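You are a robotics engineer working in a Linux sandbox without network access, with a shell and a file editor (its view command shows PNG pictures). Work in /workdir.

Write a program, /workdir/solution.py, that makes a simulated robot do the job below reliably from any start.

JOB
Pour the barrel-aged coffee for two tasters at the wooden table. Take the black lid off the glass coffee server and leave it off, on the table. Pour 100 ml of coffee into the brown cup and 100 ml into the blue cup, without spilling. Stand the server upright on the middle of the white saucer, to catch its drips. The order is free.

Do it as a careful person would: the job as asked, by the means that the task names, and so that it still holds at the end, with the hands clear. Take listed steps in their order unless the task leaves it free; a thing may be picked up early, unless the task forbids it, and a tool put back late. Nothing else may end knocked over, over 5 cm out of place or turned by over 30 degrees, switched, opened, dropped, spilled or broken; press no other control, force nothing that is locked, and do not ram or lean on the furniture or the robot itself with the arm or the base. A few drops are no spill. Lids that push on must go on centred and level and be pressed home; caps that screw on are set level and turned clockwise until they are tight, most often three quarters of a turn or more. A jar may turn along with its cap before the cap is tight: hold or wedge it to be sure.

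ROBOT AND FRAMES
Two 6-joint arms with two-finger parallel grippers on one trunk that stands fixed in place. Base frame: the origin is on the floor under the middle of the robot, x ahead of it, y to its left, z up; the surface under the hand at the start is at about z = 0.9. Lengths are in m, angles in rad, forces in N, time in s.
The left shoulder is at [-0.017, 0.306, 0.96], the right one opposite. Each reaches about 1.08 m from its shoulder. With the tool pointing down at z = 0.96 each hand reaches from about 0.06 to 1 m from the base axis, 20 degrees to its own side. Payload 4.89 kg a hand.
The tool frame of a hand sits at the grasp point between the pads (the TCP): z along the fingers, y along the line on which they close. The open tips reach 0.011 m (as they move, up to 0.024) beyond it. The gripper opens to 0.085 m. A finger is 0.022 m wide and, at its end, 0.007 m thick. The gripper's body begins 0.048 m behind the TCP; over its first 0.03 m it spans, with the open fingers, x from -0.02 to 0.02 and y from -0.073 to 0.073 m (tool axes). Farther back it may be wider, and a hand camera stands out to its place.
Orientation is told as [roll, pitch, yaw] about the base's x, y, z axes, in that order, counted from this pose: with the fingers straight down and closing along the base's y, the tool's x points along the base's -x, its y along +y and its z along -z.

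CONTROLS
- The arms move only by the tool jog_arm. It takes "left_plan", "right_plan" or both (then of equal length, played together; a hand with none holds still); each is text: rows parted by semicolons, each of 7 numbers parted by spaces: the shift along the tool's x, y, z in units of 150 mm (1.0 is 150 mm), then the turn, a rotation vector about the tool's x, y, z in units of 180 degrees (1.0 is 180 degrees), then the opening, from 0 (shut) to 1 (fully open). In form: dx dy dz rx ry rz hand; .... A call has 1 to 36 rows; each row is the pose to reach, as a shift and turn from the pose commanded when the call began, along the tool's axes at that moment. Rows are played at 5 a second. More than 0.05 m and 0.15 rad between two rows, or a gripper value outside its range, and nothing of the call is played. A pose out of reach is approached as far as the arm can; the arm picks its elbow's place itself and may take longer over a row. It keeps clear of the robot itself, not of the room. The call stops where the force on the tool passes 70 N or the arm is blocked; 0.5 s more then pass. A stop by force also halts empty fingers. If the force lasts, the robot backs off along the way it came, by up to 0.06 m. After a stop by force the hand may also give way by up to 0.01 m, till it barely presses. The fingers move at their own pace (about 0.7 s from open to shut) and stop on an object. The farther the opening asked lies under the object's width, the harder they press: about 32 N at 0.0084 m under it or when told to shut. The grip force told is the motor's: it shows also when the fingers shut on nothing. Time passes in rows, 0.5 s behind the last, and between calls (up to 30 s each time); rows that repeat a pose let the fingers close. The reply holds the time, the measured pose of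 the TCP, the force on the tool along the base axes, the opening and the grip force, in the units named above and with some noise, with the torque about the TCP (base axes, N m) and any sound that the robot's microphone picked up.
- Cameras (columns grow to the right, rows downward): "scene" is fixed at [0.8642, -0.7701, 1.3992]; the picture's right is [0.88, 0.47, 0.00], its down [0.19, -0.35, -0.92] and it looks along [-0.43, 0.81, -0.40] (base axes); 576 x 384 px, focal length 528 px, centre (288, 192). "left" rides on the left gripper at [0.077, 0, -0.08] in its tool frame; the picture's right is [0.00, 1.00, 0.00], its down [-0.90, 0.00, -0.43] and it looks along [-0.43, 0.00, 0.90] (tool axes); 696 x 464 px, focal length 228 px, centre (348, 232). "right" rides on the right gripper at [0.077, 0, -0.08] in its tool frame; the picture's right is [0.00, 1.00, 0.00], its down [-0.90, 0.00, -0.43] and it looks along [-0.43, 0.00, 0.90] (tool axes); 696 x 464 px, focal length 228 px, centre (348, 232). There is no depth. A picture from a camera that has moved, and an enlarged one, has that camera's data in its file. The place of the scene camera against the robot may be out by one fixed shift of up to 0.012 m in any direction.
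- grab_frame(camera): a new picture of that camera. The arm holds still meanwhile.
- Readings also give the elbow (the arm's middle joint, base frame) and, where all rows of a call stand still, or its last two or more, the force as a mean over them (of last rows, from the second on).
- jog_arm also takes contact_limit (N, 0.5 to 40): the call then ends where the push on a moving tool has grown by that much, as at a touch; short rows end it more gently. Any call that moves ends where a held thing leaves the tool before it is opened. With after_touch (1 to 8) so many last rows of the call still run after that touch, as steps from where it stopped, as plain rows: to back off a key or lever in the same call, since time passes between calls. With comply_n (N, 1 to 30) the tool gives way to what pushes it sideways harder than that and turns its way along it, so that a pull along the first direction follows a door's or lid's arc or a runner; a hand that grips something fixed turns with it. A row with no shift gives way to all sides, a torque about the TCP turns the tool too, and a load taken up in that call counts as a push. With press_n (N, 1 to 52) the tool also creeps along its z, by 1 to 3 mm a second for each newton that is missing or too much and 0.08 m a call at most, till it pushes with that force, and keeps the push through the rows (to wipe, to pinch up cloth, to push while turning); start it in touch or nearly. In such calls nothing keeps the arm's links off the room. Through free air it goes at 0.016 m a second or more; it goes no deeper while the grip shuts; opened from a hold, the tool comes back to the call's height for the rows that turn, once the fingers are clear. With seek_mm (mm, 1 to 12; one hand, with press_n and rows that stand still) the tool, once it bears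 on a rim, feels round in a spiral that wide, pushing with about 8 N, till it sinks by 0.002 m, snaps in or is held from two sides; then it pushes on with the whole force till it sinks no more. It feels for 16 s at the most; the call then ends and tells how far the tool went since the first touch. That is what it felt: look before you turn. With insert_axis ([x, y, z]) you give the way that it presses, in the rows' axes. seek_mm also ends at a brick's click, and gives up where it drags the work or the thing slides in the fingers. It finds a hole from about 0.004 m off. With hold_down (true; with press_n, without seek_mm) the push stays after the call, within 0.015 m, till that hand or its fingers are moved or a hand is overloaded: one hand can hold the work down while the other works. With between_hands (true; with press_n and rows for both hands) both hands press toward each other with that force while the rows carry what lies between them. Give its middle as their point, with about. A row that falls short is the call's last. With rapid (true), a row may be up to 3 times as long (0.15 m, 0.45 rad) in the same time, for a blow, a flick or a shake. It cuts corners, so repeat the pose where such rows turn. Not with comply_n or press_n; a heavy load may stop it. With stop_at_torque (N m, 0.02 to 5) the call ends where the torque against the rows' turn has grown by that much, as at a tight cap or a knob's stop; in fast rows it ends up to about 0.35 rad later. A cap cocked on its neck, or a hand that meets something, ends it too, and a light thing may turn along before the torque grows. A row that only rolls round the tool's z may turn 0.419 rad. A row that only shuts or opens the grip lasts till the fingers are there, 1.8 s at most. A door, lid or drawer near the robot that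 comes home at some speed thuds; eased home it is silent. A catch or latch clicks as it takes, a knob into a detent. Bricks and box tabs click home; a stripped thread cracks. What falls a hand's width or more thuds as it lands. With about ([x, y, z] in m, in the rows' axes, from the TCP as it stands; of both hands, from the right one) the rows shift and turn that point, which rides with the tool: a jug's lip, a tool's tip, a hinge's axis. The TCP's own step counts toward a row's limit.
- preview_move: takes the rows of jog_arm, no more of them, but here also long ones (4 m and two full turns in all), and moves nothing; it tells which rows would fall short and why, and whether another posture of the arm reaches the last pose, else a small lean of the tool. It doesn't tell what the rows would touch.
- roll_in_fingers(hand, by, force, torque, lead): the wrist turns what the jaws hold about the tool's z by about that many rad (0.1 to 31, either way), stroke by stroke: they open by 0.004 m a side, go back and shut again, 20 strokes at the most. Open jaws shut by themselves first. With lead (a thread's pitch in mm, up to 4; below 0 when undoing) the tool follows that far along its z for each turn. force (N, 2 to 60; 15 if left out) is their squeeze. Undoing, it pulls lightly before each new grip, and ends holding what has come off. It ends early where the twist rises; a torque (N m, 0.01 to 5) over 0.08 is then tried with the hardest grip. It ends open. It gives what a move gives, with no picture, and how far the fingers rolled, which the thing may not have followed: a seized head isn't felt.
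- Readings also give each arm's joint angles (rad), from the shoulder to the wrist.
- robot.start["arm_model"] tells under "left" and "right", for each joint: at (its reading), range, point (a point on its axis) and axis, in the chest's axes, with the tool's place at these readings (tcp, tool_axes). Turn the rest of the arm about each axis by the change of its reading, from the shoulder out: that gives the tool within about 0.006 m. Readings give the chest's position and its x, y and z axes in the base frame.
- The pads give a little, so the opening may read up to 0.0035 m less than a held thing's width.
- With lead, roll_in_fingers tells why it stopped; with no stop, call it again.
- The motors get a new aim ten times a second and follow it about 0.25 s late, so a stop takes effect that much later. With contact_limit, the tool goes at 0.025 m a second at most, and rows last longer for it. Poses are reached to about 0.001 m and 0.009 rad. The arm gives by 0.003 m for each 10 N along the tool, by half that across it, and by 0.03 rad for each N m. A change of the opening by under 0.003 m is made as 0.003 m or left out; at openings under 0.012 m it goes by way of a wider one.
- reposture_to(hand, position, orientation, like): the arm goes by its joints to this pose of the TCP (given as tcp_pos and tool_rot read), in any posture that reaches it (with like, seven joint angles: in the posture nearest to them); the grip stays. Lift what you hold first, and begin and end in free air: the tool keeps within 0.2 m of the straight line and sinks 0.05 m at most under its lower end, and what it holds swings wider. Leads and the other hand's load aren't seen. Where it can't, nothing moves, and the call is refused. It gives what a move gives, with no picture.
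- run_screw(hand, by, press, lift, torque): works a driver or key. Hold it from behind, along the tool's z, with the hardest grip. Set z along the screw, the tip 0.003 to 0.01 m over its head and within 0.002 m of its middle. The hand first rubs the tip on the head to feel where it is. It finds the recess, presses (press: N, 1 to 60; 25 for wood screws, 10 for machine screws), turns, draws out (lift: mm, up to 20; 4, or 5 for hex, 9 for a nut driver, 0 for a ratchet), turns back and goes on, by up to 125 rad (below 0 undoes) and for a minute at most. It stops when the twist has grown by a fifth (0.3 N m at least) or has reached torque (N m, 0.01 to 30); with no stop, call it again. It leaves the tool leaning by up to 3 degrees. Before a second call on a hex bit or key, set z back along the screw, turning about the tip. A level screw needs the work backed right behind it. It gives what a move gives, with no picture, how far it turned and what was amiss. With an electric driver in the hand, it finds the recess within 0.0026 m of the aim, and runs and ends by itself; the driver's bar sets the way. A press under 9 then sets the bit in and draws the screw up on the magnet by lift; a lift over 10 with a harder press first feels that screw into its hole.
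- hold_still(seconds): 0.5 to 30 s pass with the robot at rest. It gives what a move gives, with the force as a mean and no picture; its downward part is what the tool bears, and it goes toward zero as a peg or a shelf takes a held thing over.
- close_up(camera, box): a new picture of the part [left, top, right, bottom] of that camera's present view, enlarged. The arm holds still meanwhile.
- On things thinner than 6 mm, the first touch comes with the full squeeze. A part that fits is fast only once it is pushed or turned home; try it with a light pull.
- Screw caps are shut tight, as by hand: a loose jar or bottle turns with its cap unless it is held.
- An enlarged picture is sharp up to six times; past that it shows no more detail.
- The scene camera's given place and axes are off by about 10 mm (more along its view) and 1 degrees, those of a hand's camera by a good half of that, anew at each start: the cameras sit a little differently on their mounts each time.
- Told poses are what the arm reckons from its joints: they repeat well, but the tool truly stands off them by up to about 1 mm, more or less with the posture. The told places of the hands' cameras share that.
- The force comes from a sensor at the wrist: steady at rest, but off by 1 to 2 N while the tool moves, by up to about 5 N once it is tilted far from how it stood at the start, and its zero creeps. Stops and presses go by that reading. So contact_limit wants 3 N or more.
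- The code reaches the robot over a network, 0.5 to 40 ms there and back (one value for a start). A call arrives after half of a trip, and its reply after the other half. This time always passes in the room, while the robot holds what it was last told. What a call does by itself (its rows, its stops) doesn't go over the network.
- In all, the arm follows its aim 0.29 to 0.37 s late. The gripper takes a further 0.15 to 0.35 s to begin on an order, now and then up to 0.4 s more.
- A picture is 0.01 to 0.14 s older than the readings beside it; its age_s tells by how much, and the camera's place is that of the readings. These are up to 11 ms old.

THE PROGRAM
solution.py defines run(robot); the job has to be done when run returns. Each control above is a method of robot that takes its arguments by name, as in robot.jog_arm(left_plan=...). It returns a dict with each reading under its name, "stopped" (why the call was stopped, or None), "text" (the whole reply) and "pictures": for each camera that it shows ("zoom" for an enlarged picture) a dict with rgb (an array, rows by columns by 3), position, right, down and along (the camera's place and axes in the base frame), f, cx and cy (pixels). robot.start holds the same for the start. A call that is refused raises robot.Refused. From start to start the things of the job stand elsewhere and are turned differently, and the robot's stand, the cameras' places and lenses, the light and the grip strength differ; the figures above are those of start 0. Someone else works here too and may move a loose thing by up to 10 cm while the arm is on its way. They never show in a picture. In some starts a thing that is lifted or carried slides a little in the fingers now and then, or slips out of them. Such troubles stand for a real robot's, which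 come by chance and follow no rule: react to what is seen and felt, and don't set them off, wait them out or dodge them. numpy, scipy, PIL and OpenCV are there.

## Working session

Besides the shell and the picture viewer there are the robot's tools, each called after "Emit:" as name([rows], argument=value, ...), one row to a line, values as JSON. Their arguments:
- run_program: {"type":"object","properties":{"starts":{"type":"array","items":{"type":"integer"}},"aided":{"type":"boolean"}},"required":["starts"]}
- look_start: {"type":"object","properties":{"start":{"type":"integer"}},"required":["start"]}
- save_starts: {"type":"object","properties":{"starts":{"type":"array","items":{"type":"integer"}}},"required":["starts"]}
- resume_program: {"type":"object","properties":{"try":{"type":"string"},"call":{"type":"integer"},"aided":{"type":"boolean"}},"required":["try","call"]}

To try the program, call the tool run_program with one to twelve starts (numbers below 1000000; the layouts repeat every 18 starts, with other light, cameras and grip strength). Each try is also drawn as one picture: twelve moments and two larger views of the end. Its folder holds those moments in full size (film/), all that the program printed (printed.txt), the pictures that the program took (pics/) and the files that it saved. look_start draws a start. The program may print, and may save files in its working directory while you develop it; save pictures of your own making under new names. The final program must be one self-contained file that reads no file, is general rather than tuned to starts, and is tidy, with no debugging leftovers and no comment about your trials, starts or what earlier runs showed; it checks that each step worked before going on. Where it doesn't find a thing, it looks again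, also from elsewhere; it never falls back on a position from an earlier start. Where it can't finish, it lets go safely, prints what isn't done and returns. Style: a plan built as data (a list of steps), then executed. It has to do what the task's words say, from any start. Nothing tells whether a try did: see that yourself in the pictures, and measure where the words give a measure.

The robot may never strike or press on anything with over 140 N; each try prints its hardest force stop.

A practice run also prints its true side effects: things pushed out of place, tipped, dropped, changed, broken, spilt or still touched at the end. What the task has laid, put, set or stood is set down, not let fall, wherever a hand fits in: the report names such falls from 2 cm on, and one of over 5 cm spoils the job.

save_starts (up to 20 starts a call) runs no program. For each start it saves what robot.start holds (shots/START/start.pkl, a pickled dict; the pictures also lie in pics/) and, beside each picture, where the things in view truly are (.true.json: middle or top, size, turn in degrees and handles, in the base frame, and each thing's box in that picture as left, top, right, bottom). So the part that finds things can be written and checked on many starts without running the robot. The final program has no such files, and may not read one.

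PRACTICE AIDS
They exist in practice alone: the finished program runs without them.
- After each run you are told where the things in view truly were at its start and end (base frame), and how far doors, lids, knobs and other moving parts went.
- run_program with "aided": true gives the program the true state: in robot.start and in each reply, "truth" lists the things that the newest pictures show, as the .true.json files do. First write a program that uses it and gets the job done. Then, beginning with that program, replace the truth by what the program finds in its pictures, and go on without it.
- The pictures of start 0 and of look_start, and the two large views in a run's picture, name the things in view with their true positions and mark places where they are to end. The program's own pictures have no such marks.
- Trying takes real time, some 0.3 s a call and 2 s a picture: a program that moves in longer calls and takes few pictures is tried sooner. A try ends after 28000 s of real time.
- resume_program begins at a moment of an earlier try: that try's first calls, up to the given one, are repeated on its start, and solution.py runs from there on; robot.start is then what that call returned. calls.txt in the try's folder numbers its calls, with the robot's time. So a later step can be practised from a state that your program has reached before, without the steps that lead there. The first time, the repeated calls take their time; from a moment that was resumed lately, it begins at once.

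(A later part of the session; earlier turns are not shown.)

```bash
cd /workdir && ls src dev | head -100 && wc -l src/*.py && cat src/e_planning.py
```

```text
dev:
L.sh
S.sh
base.py
cal.pkl
core.py
debug.py
ed.py
ends.py
f1.py
f2.py
f3.py
f4.py
final_047.py
fitmodel.py
h1.py
h10.py
h11.py
h12.py
h2.py
h3.py
h4.py
h5.py
h6.py
h7.py
h8.py
h9.py
layouts.pkl
layouts.py
lint.py
lv.py
m_l0.png
m_l1.png
m_r0.png
m_r1.png
m_sc0.png
m_sc1.png
mini.py
mock.py
mockall.sh
mont.py
o.png
p1.py
p10.py
p11.py
p12.py
p2.py
p3.py
p4.py
p5.py
p6.py
p7.py
p8.py
p9.py
probe.py
rect.py
ring.py
s1.py
show.py
src_v1
src_v2
summ.py
survey1.py
t1.py
t2.py
v1.py
v2.py
v3.py
v4.py
v5.py
vol.py
wall.py
wall2.py
x1.py
x2.py
x3.py
x4.py
x5.py
y1.py
y2.py
y20.py
y21.py
y22.py
y3.py
y30.py
y31.py
y32.py
y33.py
y34.py
y4.py
y40.py
y41.py
y42.py
y43.py
z1.py
z2.py
z3.py
z4.py
z5.py
z6.py
   97 src/a_geometry.py
  109 src/b_arm.py
  414 src/c_vision.py
  115 src/d_body.py
  207 src/e_planning.py
  629 src/f_job.py
   36 src/g_plan.py
 1607 total
# ---------------------------------------------------------------- finding room and ways

TABLE_POST = (10.2, 0.0, 10.0, TABLE_Z + 0.015)  # as high as the flat things on it
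POLE_POST = (0.03, 0.0, 0.05, 2.0)
SERVER_BALLS = np.array([[*(0.045 * heading(a) + 0.018 * Z), 0.019] for a in rad(np.arange(0, 360, 45))]
                        + [[0, 0, 0.05, 0.052], [0, 0, 0.09, 0.047]])
ENOUGH, AMPLE = 0.008, 0.04  # gaps to plan with
REGRIP, HOPELESS = 0.3, 99  # Choices are weighed by risks: that of a new grip on the server, that of a dead end.
SAUCER, TABLE = 2, 3  # where the server may stop, besides the cups 0 and 1
LEVEL = pose(axes=np.array([[0.0, 0, 1], [0, -1, 0], [1, 0, 0]]))  # fingers along x, camera on top
LOOK_BACK = pose(axes=np.column_stack([Y, -Z, -X]))  # an upright camera that looks along -x
STAND_OFF = 0.07  # from where a hand measures the handle
LIP = np.array([-0.052, 0, 0.119])
POUR_TILTS = rad([0, 8, 16, 24, 32, 40, 50, 60, 70, 82, 94])
LIP_HEIGHTS = np.array([0.21, 0.2, 0.191, 0.181, 0.164, 0.145, 0.12, 0.103, 0.093, 0.09, 0.09])
AZIMUTHS = rad(np.arange(0, 360, 10))


def other(hand):
    return HANDS[hand == "left"]


def up(height):
    return pose(height * Z)


def back(distance):
    return pose(-distance * Z)


def tightness(ease):
    """The risk of working with so little room."""
    return np.where(ease > 0.003, 8 * np.maximum(AMPLE - ease, 0) + 150 * np.maximum(ENOUGH - ease, 0), np.inf)


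def covering(hand, q, opening, grip=None):
    """Centres and radii of the balls round an arm, and round the server if it is held with grip."""
    centres = arm_balls(hand, q, opening)
    if grip is None:
        return centres, ARM_RADII
    server = apply(forward(hand, q) @ np.linalg.inv(grip), SERVER_BALLS[:, :3])
    return np.concatenate([centres, server], -2), np.concatenate([ARM_RADII, SERVER_BALLS[:, 3]])


@dataclass
class Space:
    """What one arm has to keep clear of."""
    hand: str
    posts: np.ndarray
    centres: np.ndarray
    radii: np.ndarray
    opening: float = 0.01

    def balls(self):
        """Centres and radii of balls over all that stands taller than the cups."""
        tall = [(x, y, z, radius) for x, y, radius, top in self.posts[2:] for z in np.arange(TABLE_Z + 0.07, top, 0.04)]
        balls = np.vstack([np.column_stack([self.centres, self.radii]), *tall])
        return balls[:, :3], balls[:, 3]

    def gap(self, q, grip=None):
        """The narrowest gap for each set of joints; -1 where they are out of reach."""
        reachable = np.isfinite(q[..., 0])
        gaps = np.full(reachable.shape, -1.0)
        if reachable.any():
            centres, radii = covering(self.hand, q[reachable], self.opening, grip)
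            gaps[reachable] = np.minimum.reduce([
                post_gap(centres[:, 1:], radii[1:], self.posts),
                ball_gap(centres, radii, self.centres, self.radii) - 0.015,
                ball_gap(centres[:, 27:], radii[27:], centres[:, :17], radii[:17]) - 0.008,
                ball_gap(centres[:, 19:27], radii[19:27], centres[:, :7], radii[:7])])
        return gaps

    def ease(self, q, grip=None):
        """Like gap, but also small where a joint is near its limit."""
        return np.fmin(self.gap(q, grip), ENOUGH + 0.12 * (joint_room(q) - 0.1))

    def chain_ease(self, chains, grip=None):
        """The least ease along each chain of joints; below zero where a chain breaks."""
        ease = np.where((np.abs(np.diff(chains, axis=-2)) < 0.9).all((-2, -1)), 1.0, -1.0)
        for q in np.moveaxis(chains, -2, 0):
            ease[ease > 0] = np.minimum(ease[ease > 0], self.ease(q[ease > 0], grip))
        return ease

    def route(self, start, goal, joints, spread, grip=None):
        """A clear chain of joints from start to goal, both given as parameters of the function joints."""
        end_gaps = self.gap(joints(np.array([start, goal])), grip)
        random = np.random.default_rng(0)

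        def clear(a, b, margin):
            path = np.linspace(*np.broadcast_arrays(a, b), 30, axis=-2)
            needed = np.minimum.reduce([gap - 0.003 + 0.025 * norm((path - end) / spread)
                                        for gap, end in zip(end_gaps, (start, goal))])
            q = joints(path)
            smooth = (np.abs(np.diff(q, axis=-2)) < 0.5).all((-2, -1))
            return smooth & (self.gap(q, grip) > np.minimum(needed, margin)).all(-1)

        for margin, scale in ((0.035, 0.0), (0.035, 0.5), (0.03, 1.2), (0.012, 0.7), (0.012, 2.0)):
            count = 80 if scale else 1
            outs, ins = (end + scale * spread * random.normal(size=(count, len(start))) for end in (start, goal))
            outs, ins = outs[clear(start, outs, margin)], ins[clear(ins, goal, margin)]
            pairs = random.permutation(np.column_stack(combos(np.arange(len(outs)), np.arange(len(ins)))))[:200]
            ways = np.stack(np.broadcast_arrays(start, outs[pairs[:, 0]], ins[pairs[:, 1]], goal), 1)
            ways = ways[clear(ways[:, 1], ways[:, 2], margin)]
            if len(ways):
                way = ways[np.argmin(norm(np.diff(ways, axis=1) / spread).sum(1))]
                return joints(np.concatenate([np.linspace(a, b, 30) for a, b in zip(way, way[1:])]))
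        raise NoWay(f"no clear way for the {self.hand} arm")


@dataclass(frozen=True, eq=False)
class Hold:
    """A way to hold the server: an arm, its wrist's posture and the tool's pose in the server's frame."""
    hand: str
    wrist: int
    grip: np.ndarray
    stages: tuple  # (opening, distance short of the grip): the fingers go in, and shut, stage by stage
    untwist: np.ndarray  # from the grip to the pose in which the fingers go in and out
    risk: float

    def joints(self, frames):
        return inverse(self.hand, self.wrist, frames @ self.grip)

    def entering(self, frames, distance=STAND_OFF):
        """The joints on the fingers' way to the handle."""
        return inverse(self.hand, self.wrist, frames @ self.grip @ self.untwist @ back(distance))

    def ease_standing(self, space, frames):
        """How freely the hand comes to, and lifts, the server that stands at frames."""
        above = up(0.04) @ frames
        return space.chain_ease(np.stack([self.entering(above), self.entering(frames), self.entering(frames, 0),
                                          self.joints(frames), self.joints(above)], -2))

    def branch(self, q):
        """Numbers the ranges of joints (0 to 2) between which the wrist cannot carry the server upright."""
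        half_turns = np.round(np.nan_to_num(q[..., 5]) / np.pi)
        passes_over = (half_turns == 1) & (self.wrist == 1 and self.grip[2, 2] < -0.3)
        return np.where(passes_over, 1, half_turns + 1).astype(int)


def hook(hand, wrist, side, pitch, slant):
    """One finger through the handle's ring and one outside it. The thin tips centre the ring for the thicker rest."""
    depth = 0.004 + 0.012 * pitch
    grip, entry = (HOOKED @ turn(Y, -rad(10)) @ turn(Z, side * (np.pi / 2 + angle)) @ turn(Y, pitch) @ LEVEL
                   @ back(depth) for angle in (slant, max(slant, 0)))
    risk = (np.interp(pitch, rad([0, 8, 16, 23, 30]), [0.02, 0, 0.02, 0.12, 0.5])
            + np.interp(slant, SLANTS, [0, 0.06, 0.16, 0.38, 0.95]))
    return Hold(hand, wrist, grip, ((0.021, 0.018 - depth), (0.0145, 0)), np.linalg.inv(grip) @ entry, risk)


def pinch(hand, tilt, roll):
    """The handle's flanks between the fingers, from above: enough to slide the server, not to lift it."""
    grip = pose([0.074, 0, 0.096]) @ turn(Y, tilt) @ FINGERS_DOWN @ turn(Z, roll) @ back(0.014)
    return Hold(hand, 1, grip, ((0.03, 0),), np.eye(4), 0.1 * abs(tilt))


# A steep hook does not go deep into the ring. In one that slants away from the glass the ring tends to turn off the
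# finger. The steadiest is twisted the other way once it is shut, so that the glass leans on the knuckle.
SLANTS = rad([-6, 0, 12, 18, 24])
HOOKS = [hook(*way) for way in itertools.product(HANDS, (1, -1), (1, -1), rad([0, 8, 16, 23, 30]), SLANTS)]
PINCHES = [pinch(*way) for way in itertools.product(HANDS, rad([-25, -12, 0, 12, 25]), (0, np.pi))]
SLIDING_HOLDS = PINCHES + [replace(hold, risk=hold.risk + 1) for hold in HOOKS if hold.risk < 0.1]


def beside_cup(cup, azimuth, lift):
    """The upright server's frame before it pours into a cup, with its handle toward azimuth."""
    lip = vec(*cup[:2, 3], TABLE_Z + LIP_HEIGHTS[0] + lift) + 0.02 * heading(azimuth)
    return pose(lip) @ turn(Z, azimuth) @ pose(-LIP)


def tilted(frame, tilts):
    """The server's frames as it tips from frame, with its lip sinking straight down."""
    sink = LIP_HEIGHTS[0] - np.interp(tilts, POUR_TILTS, LIP_HEIGHTS)
    return frame[..., None, :, :] @ pose(LIP - sink[:, None] * Z) @ turn(Y, -tilts) @ pose(-LIP)


def next_goals(goals):
    return [goal for goal in goals if goal != SAUCER] or goals


def outlook(risks, stops, goals):
    """For each hold (row) and stop (column): the least risk of meeting all goals if the server goes there next."""
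    totals = np.full(risks.shape, np.inf)
    for goal in next_goals(goals):
        rest = [g for g in goals if g != goal]
        after = outlook(risks, stops, rest).min(1, keepdims=True) if rest else 0
        totals = np.where(stops == goal, risks + after, totals)
    for _ in range(3):
        taken_anew = (risks + totals.min(1, keepdims=True)).min(0)
        totals = np.where(stops == TABLE, risks + REGRIP + taken_anew.clip(max=HOPELESS), totals)
    return totals


@lru_cache(16)
def viewpoints(hand, *point):
    """Joints at which a hand's camera has a point in its picture, shuffled; the camera's places; their costs."""
    grid = combos(rad(np.arange(0, 360, 20)), rad([36, 47, 58, 69]), [0.25, 0.33, 0.43, 0.55],
                  rad([0, 90, 180, 270]), np.arange(4), (1, -1))
    azimuth, elevation, distance, roll, aim, wrist = grid
    aside, down = rad([[0, 32, -32, 0], [0, 10, 10, 28]])[:, aim]
    cameras = (pose(point) @ turn(Z, azimuth) @ turn(Y, -elevation) @ pose(distance[:, None] * X)
               @ LOOK_BACK @ turn(Z, roll) @ turn(X, -down) @ turn(Y, aside))
    q = inverse(hand, wrist, cameras @ np.linalg.inv(CAMERA_MOUNT))
    cost = 0.06 * distance + 0.03 * np.abs(elevation - rad(50)) + 0.005 * (aim > 0)
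    chosen = np.random.default_rng(0).permutation(np.flatnonzero(joint_room(q) > 0.25))
    return q[chosen], cameras[chosen, :3, 3], cost[chosen]
```

```bash
cd /workdir && cat src/f_job.py | sed -n 1,330p
```

```text
# ---------------------------------------------------------------- the work

PORTION = 100  # ml
FLOW = rad([50, 68, 80, 90]), [17, 13.5, 11, 7.5]  # at these tilts, the most ml that a degree gives
KNOB_OPENING = 0.064
LOOSE = rad(13)  # a swing of the server in the fingers that calls for a new grip
# Poses of the right hand from which the table is looked over: x, y, z, yaw and lean in degrees.
SURVEY = [(0.45, -0.2, 1.33, 0, 0), (0.62, -0.28, 1.26, 90, 0), (0.7, -0.1, 1.25, 160, 0),
          (0.76, -0.12, 1.27, 0, 12), (0.62, 0.02, 1.25, -90, 0)]


def some(items, count):
    return np.random.default_rng(0).permutation(items)[:count]


class Scene:
    """What is known of the table, and the moves that keep clear of it."""

    def __init__(self, robot):
        self.body = Body(robot)
        self.cups = []
        self.server = self.saucer = self.lid = self.bag = self.bare = None
        self.hold, self.lid_off = None, False
        self.surveys = 0
        self.poor_eyes = []  # places from which a camera did not get what it was after

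    def server_posts(self):
        handle = apply(self.server, HANDLE[[1, 4]])[:, :2]
        return [(*self.server[:2, 3], 0.063, TABLE_Z + 0.055), (*self.server[:2, 3], 0.05, TABLE_Z + 0.128),
                (*handle[0], 0.012, TABLE_Z + 0.117), (*handle[1], 0.006, TABLE_Z + 0.09)]

    def posts(self, without=()):
        """Upright cylinders (x, y, radius, top) round the things; without may name the server and cups."""
        posts = [TABLE_POST, POLE_POST]
        if self.bag is not None:
            posts.append((*self.bag, 0.068, TABLE_Z + 0.188))
        for index, cup in enumerate(self.cups):
            if index not in without:
                posts += [(*cup[:2, 3], 0.05, TABLE_Z + 0.06), (*cup[:2, 3], 0.074, TABLE_Z + 0.05)]
        for frame, radius in ((self.saucer, SAUCER_RADIUS), (self.lid, 0.04)):
            if frame is not None:
                posts.append((*frame[:2, 3], radius, TABLE_Z + 0.021))
        if self.server is not None and self.hold is None and "server" not in without:
            posts += self.server_posts()
        return np.array(posts)

    def space(self, hand):
        """The room for one arm, with the other where it is."""
        holds = self.hold is not None and self.hold.hand != hand
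        balls = covering(other(hand), self.body.joints(other(hand)), self.body.width(other(hand)),
                         self.hold.grip if holds else None)
        return Space(hand, self.posts(), *balls, self.body.opening[hand])

    def work_space(self, hand, *without):
        """The room for a hand at the server, with the other arm at rest."""
        rest = arm_balls(other(hand), REST[self.body.wrist(other(hand))], FULL_OPENING)
        return Space(hand, self.posts(("server", *without)), rest, ARM_RADII)

    def watch_space(self, hold, frames):
        """The room for the free hand while a hold takes the server through frames."""
        q = hold.joints(frames)
        centres, radii = covering(hold.hand, q[np.isfinite(q[:, 0])], 0.03, hold.grip)
        return Space(other(hold.hand), self.posts(("server",)), centres.reshape(-1, 3),
                     np.tile(radii, len(centres)), FULL_OPENING)

    def stands(self, least_room):
        """Frames for the server on bare spots of the table."""
        spots = GRID[::10, ::10][self.room()[::10, ::10] > least_room]
        return standing(spots[:, :1], spots[:, 1:], AZIMUTHS[::2]).reshape(-1, 4, 4)

    def room(self, without=("server",)):
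        """For each cell, how far the bare table reaches round it."""
        bare = self.bare.copy()
        for x, y, radius, _ in self.posts(without)[1:]:
            bare &= norm(GRID - (x, y)) > radius
        return ndimage.distance_transform_edt(bare) * CELL

    def travel(self, hand, goal):
        """Take an empty hand to a set of joints."""
        wrist = 1 if goal[4] > 0 else -1
        if wrist != self.body.wrist(hand):
            self.travel(hand, CROSSING[-wrist])
            self.body.reposture(hand, CROSSING[wrist])
        start = np.clip(self.body.joints(hand), JOINT_LOW + 0.01, JOINT_HIGH - 0.01)
        if np.abs(start - goal).max() > 0.02:
            lowest = min(*forward(hand, np.array([start, goal]))[:, 2, 3], TABLE_Z + 0.25) - 0.02

            def joints(q):
                return within_range(np.where(forward(hand, q)[..., 2, 3:] > lowest, q, np.nan), wrist)

            way = self.space(hand).route(start, goal, joints, JOINT_SPREAD)
            self.body.follow(hand, forward(hand, way), BRISK)

    def rise(self, hand, most, pace=CALM):
        """Go straight up, as far as the way is clear."""
        tools = up(np.linspace(0, most, 11)[:, None]) @ self.body.tool(hand)
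        ease = self.space(hand).ease(inverse(hand, self.body.wrist(hand), tools))
        clear = np.cumprod(ease[1:] > np.clip(ease[0] - 0.003, -0.1, ENOUGH)).sum()
        if clear:
            self.body.line(hand, tools[clear], pace)

    def park(self, hand):
        """Take an empty hand up and out of the way."""
        height = self.body.tool(hand)[2, 3]
        if height < TABLE_Z + 0.2:
            self.rise(hand, TABLE_Z + 0.25 - height, BRISK)
        self.travel(hand, REST[self.body.wrist(hand)])

    def survey(self):
        """Look over the table with both hands, set their cameras right and find the things."""
        body, views = self.body, []
        shift = 0.04 * heading(2.1 * self.surveys) * (self.surveys > 0)
        self.surveys += 1
        for hand in sorted(HANDS, key=lambda h: -body.tool(h)[2, 3]):
            self.park(hand)
        for hand in HANDS:
            body.opening[hand] = FULL_OPENING
            for x, y, z, yaw, lean in SURVEY:
                tool = (pose((vec(x, y, z) + shift) * MIRROR[hand]) @ turn(Y, -rad(lean))
                        @ turn(Z, rad(yaw) * MIRROR[hand][1]) @ FINGERS_DOWN)
                q = inverse(hand, 1, tool)
                if np.isfinite(q).all():
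                    self.travel(hand, q)
                    views.append(body.look(hand))
            body.wood_colour[hand] = np.median([v.wood_colour for v in views if v.camera == hand], 0)
            self.park(hand)
        self.identify(views)

    def identify(self, views):
        if self.server is None:
            calibrate(views, [(kind, standing(*xy)) for kind, count in (("cup", 2), ("saucer", 1))
                              for xy, score in search(views, kind, count, 0.008) if score > 0.4], self.body.mounts)
        saucer = spot(views, "saucer", guesses=[] if self.saucer is None else [self.saucer])
        if saucer is None:
            raise Trouble("the saucer is not to be seen")
        server = spot(views, "server", guesses=[] if self.server is None else [self.server, upright(saucer, ON_SAUCER)])
        if server is None:
            raise Trouble("the server is not to be seen")
        cups = []
        for _ in range(2):
            cups.append(spot(views, "cup", ~np.any([cells_near(f, 0.08) for f in [server, *cups]], 0)))
            if cups[-1] is None:
                raise Trouble("a cup is not to be seen")
        if self.cups and apart(np.array(cups), np.array(self.cups)).sum() \
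                > apart(np.array(cups[::-1]), np.array(self.cups)).sum():
            cups.reverse()
        if on_table(server) != (apart(server, saucer) > 0.05):
            server = fit_standing(views, upright(server, ON_SAUCER if on_table(server) else TABLE_Z))[0]
        self.server, self.cups, self.saucer = server, cups, saucer
        if self.lid_off:
            self.lid = spot(views, "lid", ~np.any([cells_near(f, 0.07) for f in [server, *cups]], 0))
            self.lid_off = self.lid is not None or fit_outline(views, "lid", up(LID_SEAT) @ server)[1] < 0.65
        self.bag, self.bare = find_bag(views), bare_table(views)
        for x, y, radius, _ in self.server_posts():
            self.bare |= norm(GRID - (x, y)) < radius + 0.014

    def lookouts(self, space, kind, frame, count=None):
        """Joints from which a hand's camera sees a cup or the saucer, the best first, and how much each sees."""
        radius, height = RIMS[kind]
        q, eyes, cost = (a[:count] for a in viewpoints(space.hand, *(frame[:3, 3] + height * Z)))
        gap = space.gap(q)
        q, eyes, cost, gap = (a[gap > 0.025] for a in (q, eyes, cost, gap))
        rim = frame[:3, 3] + height * Z + (radius - 0.005) * heading(AZIMUTHS[::3])
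        sight = in_sight(eyes, rim, *space.balls()).mean(-1)
        if kind == "cup":
            wall = far_wall(frame, eyes, 6, np.array([0.028, 0.053]))
            sight = np.minimum(sight + 0.25, in_sight(eyes[:, None], wall, *space.balls()).all(-1).mean(-1))
        for eye in self.poor_eyes:
            sight[norm(eyes - eye) < 0.13] *= 0.6
        merit = np.minimum(gap, 0.05) + 0.1 * sight - cost - 0.002 * norm(q - self.body.joints(space.hand))
        return q[np.argsort(-merit)], sight[np.argsort(-merit)]

    def watch(self, space, kind, frame):
        """Take an empty hand to where its camera sees a thing, and look."""
        self.body.opening[space.hand] = FULL_OPENING
        for q in self.lookouts(space, kind, frame)[0][:40:8]:
            try:
                self.travel(space.hand, q)
            except NoWay:
                continue
            return self.body.look(space.hand)
        raise Trouble(f"the {space.hand} hand finds no place to look from")

    def find_again(self, space, kind, frame, allowed=True):
        """Look at a thing, if need be from several sides. Gives its frame and the last view."""
        views = []
        for _ in range(3):
            views.append(self.watch(space, kind, frame))
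            found, share = fit_outline(views[-1:], kind, frame)
            if share < 0.45:
                found = spot(views, kind, cells_near(frame, 0.16) & allowed)
            if found is not None:
                return found, views[-1]
            self.poor_eyes.append(views[-1].eye)
        raise Trouble(f"the {kind} is not to be seen")

    def check_server(self, hand):
        """Measure the standing server from where the hand is."""
        frame, share = fit_standing([self.body.look(hand)], self.server)
        if share < 0.25 or apart(frame, self.server) > 0.015 or abs(offset(frame, self.server)[5]) > 0.25:
            raise Trouble("the server is not where it was")
        self.server = frame


class Chart:
    """The stops to which the upright server may be taken, and how risky each is with each hook."""

    def __init__(self, scene, goals, least_room=0.08):
        self.scene, self.goals = scene, goals
        azimuths, self.lifts = combos(AZIMUTHS, [0, 0.025, 0.045, 0.07])
        groups = [beside_cup(cup, azimuths, self.lifts) for cup in scene.cups]
        groups += [standing(*scene.saucer[:2, 3], AZIMUTHS, ON_SAUCER), some(scene.stands(least_room), 1500)]
        if apart(scene.server, scene.saucer) > 0.1:
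            groups[TABLE] = np.concatenate([groups[TABLE], scene.server[None]])
        self.frames, self.stops = np.concatenate(groups), np.repeat(np.arange(4), [len(g) for g in groups])
        self.risks = np.array([self.risks_with(hold) for hold in HOOKS])

    def risks_with(self, hold):
        """A hold's risks, for each branch of its wrist and each stop."""
        risks, stands = np.full(len(self.frames), np.inf), self.stops >= SAUCER
        risks[stands] = tightness(hold.ease_standing(self.scene.work_space(hold.hand), self.frames[stands]))
        for cup in set(self.goals) - {SAUCER}:
            risks[self.stops == cup] = self.pouring_risks(hold, cup) + hold.risk  # a pour takes long: it counts twice
        return np.where(hold.branch(hold.joints(self.frames)) == np.arange(3)[:, None], hold.risk + risks, np.inf)

    def pouring_risks(self, hold, cup):
        """The risks of the best few frames beside a cup: of little room, a high lip and a poor view into the cup."""
        scene, frames = self.scene, self.frames[self.stops == cup]
        q = hold.joints(tilted(frames, POUR_TILTS))
        bare = tightness(scene.work_space(hold.hand, cup).chain_ease(q, hold.grip)) + 6 * self.lifts
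        risks, order = np.full(len(frames), np.inf), np.argsort(bare)[:np.isfinite(bare).sum()]
        for branch in range(3):
            for i in order[hold.branch(q[order, 0]) == branch][:4]:
                space = scene.watch_space(hold, tilted(frames[i], POUR_TILTS[::2]))
                sight = scene.lookouts(space, "cup", scene.cups[cup], 100)[1].max(initial=0)
                risks[i] = bare[i] + 3 * max(0.9 - sight, 0) + 20 * max(0.4 - sight, 0)
        return risks

    def outlook(self, tried, *held):
        """The totals of outlook: three rows for each hook, which weighs more if tried in vain, then those of held."""
        return outlook(np.vstack([*(self.risks + REGRIP * tried[:, None, None]), *held]), self.stops, self.goals)


class Job(Scene):
    """The steps of the job."""

    def __init__(self, robot):
        super().__init__(robot)
        self.goals, self.chart, self.tried_hooks = [0, 1, SAUCER], None, np.zeros(len(HOOKS))
        self.hook = self.lean = None  # the hold as it was planned; how the server leans out of the measured one
        self.dry_tilt, self.bumps = rad(42), 0

    def find_things(self):
        if self.server is None:
            self.survey()

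    # ------------------------------------------------------------ the lid

    def lid_ways(self, hand, server):
        """Tool poses that take the lid by its knob, and their risks, for the server at each frame."""
        lean, azimuth, roll = combos(rad([0, 8, 16]), AZIMUTHS[::2], (0, np.pi))
        tips = pose(server[..., None, :3, 3] + (LID_SEAT + LID_PLATE + 0.011 * np.sin(lean))[:, None] * Z)
        tools = tips @ turn(Z, azimuth) @ turn(Y, lean) @ FINGERS_DOWN @ turn(Z, roll) @ back(0.0175)
        ease = self.work_space(hand).chain_ease(inverse(hand, 1, np.stack([tools, up(0.05) @ tools], -3)))
        return tools, tightness(ease) + 0.5 * lean

    def lid_risk(self, frames):
        return np.min([self.lid_ways(hand, frames)[1].min(-1) for hand in HANDS], 0)

    def lid_spots(self, hand, tool):
        """Shifts that take the lid from the server to bare spots, the best first."""
        room = self.room(without=())[::3, ::3]
        shifts = vec(*np.moveaxis(GRID[::3, ::3] - self.server[:2, 3], -1, 0), 0)
        near = (room > 0.055) & (norm(shifts) > 0.125) & (norm(shifts) < 0.35)
        shifts, room = shifts[near], room[near]
        tools = pose(shifts[:, None] * np.linspace(0, 1, 6)[:, None] + 0.03 * Z) @ tool
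        ease = np.minimum(self.work_space(hand).chain_ease(inverse(hand, 1, tools)),
                          self.space(hand).ease(inverse(hand, 1, pose(shifts + (0.03 - LID_SEAT) * Z) @ tool)) + 0.015)
        merit = np.minimum(ease, 0.03) + 0.4 * np.minimum(room, 0.1) - 0.1 * norm(shifts)
        return shifts[[i for i in np.argsort(-merit) if ease[i] > ENOUGH]]

    def take_lid_off(self):
        if self.lid_off:
            if self.lid is None:
                print("The lid is off the server, but is not to be seen on the table.")
            return
        if self.lid_risk(self.server) > 1:
            self.slide_server(self.lid_risk)
        options = [(risk + 0.025 * norm(inverse(hand, 1, tool) - REST[1]), hand, tool) for hand in HANDS
                   for tool, risk in zip(*self.lid_ways(hand, self.server)) if np.isfinite(risk)]
        for _, hand, tool in sorted(options, key=lambda option: option[0])[:12]:
            for shift in self.lid_spots(hand, tool)[:1]:
                self.grasp_lid(hand, tool)
                self.lay_lid_down(hand, shift)
                return
        raise Trouble("there is no way to take the lid off")

    def grasp_lid(self, hand, tool):
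        body, seat = self.body, up(LID_SEAT) @ self.server
        body.opening[hand] = KNOB_OPENING
        self.travel(hand, inverse(hand, 1, up(0.05) @ tool))
        lid, share = fit_outline([body.look(hand)], "lid", seat)
        if share < 0.25 + 25 * apart(lid, seat):
            raise Trouble("the lid is not where it was")
        tool = pose(lid[:3, 3] - seat[:3, 3]) @ tool
        body.line(hand, up(0.012) @ tool)
        body.settle(hand, up(0.012) @ tool)
        touched = body.line(hand, up(-0.008) @ tool, SLOW, touch=4)
        if not touched or abs(body.tool(hand)[2, 3] - tool[2, 3]) > 0.008:
            raise Trouble("the lid was not felt on the server")
        body.shift(hand, 0.004 * Z)
        if not 0.04 < body.grip(hand, 0) < 0.05:
            body.grip(hand, KNOB_OPENING)
            raise Trouble("the knob is not between the fingers")
        self.lid_off = True

    def lay_lid_down(self, hand, shift):
        body, taken = self.body, self.body.tool(hand)
        laid = pose(shift - LID_SEAT * Z) @ taken
        try:
            body.line(hand, up(0.03) @ taken, SLOW)  # clear of the server's mouth before it goes sideways
            if body.load(hand) > 3:
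                raise Trouble("the server hangs on its lid")
            body.follow(hand, np.array([up(0.03) @ pose(shift) @ taken, up(0.02) @ laid]), CALM)
        finally:
            if body.width(hand) > 0.03:
                body.shift(hand, (laid[2, 3] - 0.02 - body.tool(hand)[2, 3]) * Z, SLOW, touch=4)
            body.grip(hand, KNOB_OPENING)
        self.rise(hand, 0.12)
        self.lid = spot([body.look(hand)], "lid", cells_near(pose(shift) @ self.server, 0.03))
```

```bash
cd /workdir && cat src/f_job.py | sed -n 330,640p; cat src/g_plan.py
```

```text
        self.lid = spot([body.look(hand)], "lid", cells_near(pose(shift) @ self.server, 0.03))
        if self.lid is None:
            raise Trouble("the lid is not seen on the table")

    # ------------------------------------------------------------ holding the server

    def reach_handle(self, hold):
        """Bring the fingers round the handle and shut them."""
        body, hand, entry = self.body, hold.hand, hold.grip @ hold.untwist
        self.park(other(hand))
        body.opening[hand] = FULL_OPENING
        above = hold.entering(up(np.array([[0.1], [0.06], [0.03], [0.0]])) @ self.server)
        self.travel(hand, above[np.argmax(self.space(hand).ease(above).clip(max=0.02))])
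        self.check_server(hand)
        body.line(hand, self.server @ entry @ back(STAND_OFF))
        self.check_server(hand)
        tool = self.server @ entry
        body.settle(hand, tool @ back(STAND_OFF))
        try:
            for opening, distance in hold.stages:
                body.grip(hand, opening)
                aim = tool @ back(distance)
                if body.line(hand, aim, SLOW, touch=6) and norm(offset(body.tool(hand), aim)[:3]) > 0.005:
                    raise Trouble("a finger met the handle")
                if not 0.007 < body.grip(hand, 0) < 0.0145:
                    raise Trouble("the handle is not between the fingers")
            body.line(hand, body.tool(hand) @ np.linalg.inv(hold.untwist), SLOW / 2)
        except Trouble:
            self.let_go(replace(hold, untwist=np.eye(4)))
            raise

    def let_go(self, hold):
        body, tool = self.body, self.body.tool(hold.hand) @ hold.untwist
        self.hold = None
        for (opening, _), (_, distance) in reversed(list(zip(hold.stages, ((0, STAND_OFF), *hold.stages)))):
            body.grip(hold.hand, opening)
            body.line(hold.hand, tool @ back(distance), SLOW * 2)
        body.grip(hold.hand, FULL_OPENING)

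    def held_server(self):
        return self.body.tool(self.hold.hand) @ np.linalg.inv(self.hold.grip)

    def swing(self, *views):
        """Measure how the server sits in the hand, by its own camera or in further views.

        Gives the angle by which it has swung out of the hook's pose; infinity if it is not seen."""
        expected = self.held_server()
        for view in (self.body.look(self.hold.hand), *views):
            frame, share = fit_held(view, expected @ self.lean)
            moved = np.linalg.inv(expected) @ frame
            if share > (0.15 if view.camera == self.hold.hand else 0.3) + 0.6 * norm(offset(self.lean, moved)[3:]):
                angle = norm(offset(self.hook.grip, np.linalg.inv(moved) @ self.hold.grip)[3:])
                righted = upright(moved @ HOOKED, (moved @ HOOKED)[2, 3]) @ np.linalg.inv(HOOKED)
                self.hold = replace(self.hold, grip=np.linalg.inv(righted) @ self.hold.grip)
                self.lean = np.linalg.inv(righted) @ moved
                return angle
        return np.inf

    def check_swing(self, *views):
        if self.swing(*views) > LOOSE:
            self.tried_hooks[HOOKS.index(self.hook)] += 3
            raise Trouble("the server does not sit well in the hand")

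    def pick_up_server(self):
        """Hook the handle in the way that makes the rest of the job safest."""
        ahead = self.chart.outlook(self.tried_hooks).min(1).reshape(-1, 3)
        if ahead.min() >= HOPELESS:
            raise Trouble("no hand reaches to where the server has to go")

        def risks_at(frames):
            return np.array([tightness(hold.ease_standing(self.work_space(hold.hand), frames)) + hold.risk
                             + risks[hold.branch(hold.joints(frames))] for hold, risks in zip(HOOKS, ahead)])

        if risks_at(self.server[None]).min() > ahead.min() + 1.5:
            self.slide_server(lambda frames: risks_at(frames).min(0))
        risks = risks_at(self.server[None])[:, 0]
        if risks.min() >= HOPELESS:
            raise Trouble("no hand gets at the handle")
        best = np.argmin(risks)
        self.tried_hooks[best] += 1
        self.hook, self.lean = HOOKS[best], np.eye(4)
        self.reach_handle(self.hook)
        self.hold = self.hook
        self.body.shift(self.hook.hand, 0.025 * Z, SLOW / 2)
        self.body.wait(1.5)
        if self.swing() > rad(9):
            self.tried_hooks[best] += 3
            self.hold, self.lean = self.hook, np.eye(4)
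            self.lower(self.server)
            raise Trouble("the server swings in the fingers")
        self.rise(self.hook.hand, 0.07)

    def slide_server(self, risk_at):
        """Slide and turn the standing server by its handle to where risk_at is least, if that is worth it."""
        if not on_table(self.server):
            return
        start = np.array([*self.server[:2, 3], azimuth_of(self.server)])
        ends = self.stands(0.075)
        ends = ends[apart(ends, self.server) < 0.25]
        moves = np.column_stack([ends[:, :2, 3] - start[:2], wrap(np.arctan2(ends[:, 1, 0], ends[:, 0, 0]) - start[2])])
        paths = start + moves[:, None] * np.linspace(0, 1, 12)[:, None]
        room = ndimage.map_coordinates(self.room(), np.moveaxis((paths[..., :2] - GRID[0, 0]) / CELL, -1, 0), order=1)
        paths = standing(*np.moveaxis(paths[room.min(1) > np.minimum(room[:, 0] - 0.002, 0.07)], -1, 0))
        risks = []
        for hold in SLIDING_HOLDS:
            coming, going = (hold.entering(paths[:, [end]]) for end in (0, -1))
            chains = np.concatenate([coming, hold.joints(paths), going], 1)
            risks.append(hold.risk + tightness(self.work_space(hold.hand).chain_ease(chains)))
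        usable = some(np.flatnonzero(np.isfinite(risks).any(0)), 400)
        if not len(usable):
            return
        effort = row_count(offset(self.server, paths[usable, -1]), np.array([0.1, 1.0]))
        totals = risk_at(paths[usable, -1]).clip(max=HOPELESS) + np.min(risks, 0)[usable] + 0.06 * effort
        if totals.min() + REGRIP > risk_at(self.server[None]):
            return
        best = usable[np.argmin(totals)]
        hold = SLIDING_HOLDS[np.argmin(risks, 0)[best]]
        self.reach_handle(hold)
        try:
            self.body.follow(hold.hand, up(0.001) @ paths[best, 1:] @ hold.grip, SLOW * 2)
        finally:
            self.server = upright(self.body.tool(hold.hand) @ np.linalg.inv(hold.grip), TABLE_Z)
            self.let_go(hold)
        self.check_server(hold.hand)
        self.park(hold.hand)

    def carry(self, frame):
        """Carry the server, upright, to a frame."""
        hold, now = self.hold, self.held_server()
        self.park(other(hold.hand))
        space, shifts = self.space(hold.hand), vec(*combos(*[(-0.015, 0, 0.015)] * 3))
        ease = space.ease(hold.joints(pose(shifts) @ upright(now, now[2, 3])), hold.grip)
        start = np.array([*now[:3, 3] + shifts[np.argmax(ease.clip(max=ENOUGH) - 0.2 * norm(shifts))], azimuth_of(now)])
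        nearest = wrap(azimuth_of(frame) - start[3])
        lowest = min(start[2], frame[2, 3]) - 0.001

        def joints(p):
            x, y, z, azimuth = np.moveaxis(p, -1, 0)
            return np.where(p[..., 2:3] > lowest, hold.joints(standing(x, y, azimuth, z)), np.nan)

        for angle in (nearest, nearest - 2 * np.pi * np.sign(nearest)):
            try:
                way = space.route(start, np.array([*frame[:3, 3], start[3] + angle]), joints,
                                  np.array([0.1, 0.1, 0.08, 0.4]), hold.grip)
            except NoWay:
                continue
            self.body.follow(hold.hand, forward(hold.hand, way), CALM)
            return
        raise NoWay("no clear way for the server")

    def hovering(self, frame):
        """The frame raised as far as the hold reaches with ease."""
        frames = up(np.array([[0.09], [0.065], [0.04]])) @ frame
        ease = self.work_space(self.hold.hand).ease(self.hold.joints(frames))
        return frames[np.argmax(np.minimum(ease, 0.02))]

    def lower(self, frame, sag=0.0):
        """Lower the server till it stands at frame, and take the hand away. Where there is room, it is set level.

        It may hang lower than is known by up to sag."""
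        body, hand, grip = self.body, self.hold.hand, self.hold.grip
        tools = between(frame @ np.linalg.inv(self.lean) @ grip, frame @ grip, 4)
        tools[:, :2, 3] += frame[:2, 3] - (tools @ np.linalg.inv(grip) @ self.lean)[:, :2, 3]
        ease = self.work_space(hand).ease(inverse(hand, self.hold.wrist, tools))
        tool = tools[np.argmax(ease.clip(max=ENOUGH))]
        body.line(hand, up(0.018 + sag) @ tool)
        body.settle(hand, up(0.018 + sag) @ tool)
        for force, leeway in ((5, 0.006), (10, 0.006 + sag)):
            touched = body.line(hand, up(-0.012) @ tool, SLOW / 2, touch=force)
            if touched and body.tool(hand)[2, 3] < tool[2, 3] + leeway:
                self.server = frame
                self.let_go(self.hold)
                return
        self.rise(hand, 0.06)
        raise Trouble("the server did not come to stand where it should")

    def set_down(self, frame, *views):
        seen = np.isfinite(self.swing(*views))
        if not seen and not on_table(frame):
            raise Trouble("the server is not seen in the hand")
        self.lower(frame, 0.0 if seen else 0.02)
        self.check_server(self.hook.hand)

    def carry_on(self, stops, risk_of_way=0.03):
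        """Carry the server to the one of these stops that best leads to the goals. Gives the stop and its frame."""
        hold, chart, q = self.hold, self.chart, self.body.joints(self.hold.hand)
        totals = chart.outlook(self.tried_hooks, chart.risks_with(hold)[hold.branch(q)])[-1]
        totals += risk_of_way * np.nan_to_num(norm(hold.joints(chart.frames) - q))
        order = np.argsort(totals)[:np.isfinite(totals).sum()]
        options = [i for stop in stops for i in order[chart.stops[order] == stop][:6]]
        for i in sorted(options, key=totals.item):
            try:
                self.carry(self.hovering(chart.frames[i]) if chart.stops[i] >= SAUCER else chart.frames[i])
            except NoWay:
                continue
            return chart.stops[i], chart.frames[i]
        raise Trouble("there is no clear way for the server")

    def stand_aside(self):
        """Stand the server on a wide spot near by, since it may swing further on its way."""
        self.chart = Chart(self, self.goals, least_room=0.11)
        self.set_down(self.carry_on([TABLE], risk_of_way=0.5)[1])

    def bring_server(self):
        """Take the server over a next goal, standing it aside for new grips if need be. Gives goal and frame."""
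        self.chart = self.chart or Chart(self, self.goals)
        for _ in range(4):
            if self.hold is None:
                self.pick_up_server()
            else:
                self.check_swing()
            hand = self.hold.hand
            stop, frame = self.carry_on([*self.goals, TABLE])
            if stop != TABLE:
                return stop, frame
            self.set_down(frame)
            self.park(hand)
        raise Trouble("no grip brings the server to where it has to go")

    # ------------------------------------------------------------ pouring and the saucer

    def pour(self):
        """Pour a portion into one of the cups that wait, while the other hand watches the level."""
        index, frame = self.bring_server()
        body, hand, planned = self.body, self.hold.hand, self.cups[index]
        space = self.watch_space(self.hold, tilted(frame, POUR_TILTS[::2]))
        cup, view = self.find_again(space, "cup", planned, ~cells_near(self.cups[1 - index], 0.06))
        self.cups[index] = cup
        if apart(cup, planned) > 0.012:
            raise Trouble("the cup has been moved")
        frame = pose(cup[:3, 3] - planned[:3, 3]) @ frame
        self.poor_eyes.append(view.eye)
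        self.check_swing(view)
        if self.work_space(hand, index).chain_ease(self.hold.joints(tilted(frame, POUR_TILTS)), self.hold.grip) < 0:
            raise Trouble("there is no room to pour")

        def tools(start, end, count=20):
            return tilted(frame, np.linspace(start, end, count)) @ self.hold.grip

        def measure():
            return coffee_in(body.zoom(view, cup[:3, 3] + 0.05 * Z, 0.06), cup, self.space(other(hand)).balls())

        volume, tilt = measure(), self.dry_tilt
        try:
            body.follow(hand, tools(0, tilt), CALM * 0.7)
            volume = measure()
            while volume < PORTION - 2.5:
                if tilt > rad(108):
                    raise Trouble("the server gives no more")
                step = rad(np.clip(0.85 * (PORTION - volume) / np.interp(tilt, *FLOW), 0.3, 3.5))
                path = tools(tilt, tilt + step, 2 + int(step / 0.015))
                tilt += step
                body.jog(hand, offset(path[0], path[1:]), rest=8)
                before, volume = volume, measure()
                if volume > before + 1.5:
                    body.wait(4.5)  # coffee that still moves stands higher on the wall
                    volume = measure()
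                    self.dry_tilt = tilt - rad(3)
        finally:
            body.follow(hand, tools(np.arccos(min(self.held_server()[2, 2], 1)), 0), CALM)
        self.goals.remove(index)
        self.poor_eyes, self.tried_hooks[:] = [], 0
        print(f"A cup holds {volume:.0f} ml.")

    def on_middle(self):
        """Whether the server stands upright on the saucer's middle."""
        return self.hold is None and apart(self.server, self.saucer) < 0.013 and self.server[2, 2] > math.cos(rad(6))

    def stand_on_saucer(self):
        if self.on_middle():
            return
        _, frame = self.bring_server()
        hand, planned = self.hold.hand, self.saucer
        drawn_back = frame @ self.hold.grip @ back(STAND_OFF) @ np.linalg.inv(self.hold.grip)
        space = self.watch_space(self.hold, np.array([self.hovering(frame), frame, drawn_back]))
        self.saucer, view = self.find_again(space, "saucer", planned)
        if apart(self.saucer, planned) > 0.012:
            raise Trouble("the saucer has been moved")
        self.set_down(standing(*self.saucer[:2, 3], azimuth_of(frame), ON_SAUCER), view)
        self.saucer, share = fit_outline([self.body.look(other(hand))], "saucer", self.saucer)
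        if share < 0.25 or not self.on_middle():
            raise Trouble("the server is not seen upright on the saucer's middle")

    def clear_hands(self):
        if self.hold is not None:
            self.stand_aside()
        for hand in sorted(HANDS, key=lambda h: -self.body.tool(h)[2, 3]):
            self.park(hand)

    def regroup(self):
        """After trouble: unless the server is safely in a hand, look at everything anew."""
        if self.hold is not None and self.body.width(self.hold.hand) < 0.005:
            self.let_go(self.hold)
        if self.hold is not None and self.swing() > LOOSE:
            self.stand_aside()
        if self.hold is None:
            self.survey()
        self.chart = None


# ---------------------------------------------------------------- the plan

PLAN = [
    ("find the server, the cups and the saucer", Job.find_things),
    ("take the lid off and lay it on the table", Job.take_lid_off),
    ("pour 100 ml into one cup", Job.pour),
    ("pour 100 ml into the other cup", Job.pour),
    ("stand the server on the middle of the saucer", Job.stand_on_saucer),
    ("let go and take the hands clear", Job.clear_hands),
]
TRIES, BUMPS = 7, 2


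def attempt(job, name, step):
    """Do a step, after trouble again from a fresh look. Tells whether it has worked."""
    for count in range(TRIES):
        try:
            if count:
                job.regroup()
            step(job)
            return True
        except (Trouble, ValueError) as trouble:  # ValueError: a fit or a choice had nothing to go on
            print(f"Could not {name}: {trouble}.")
            job.bumps += isinstance(trouble, Bump)
            if job.bumps >= BUMPS:
                break
    return False


def run(robot):
    job, undone = Job(robot), list(PLAN)
    while undone and attempt(job, *undone[0]):
        undone.pop(0)
    if len(undone) > 1 and attempt(job, *undone[-1]):
        undone.pop()
    print(f"Not done: {'; '.join(name for name, _ in undone)}." if undone else "Done.")
```

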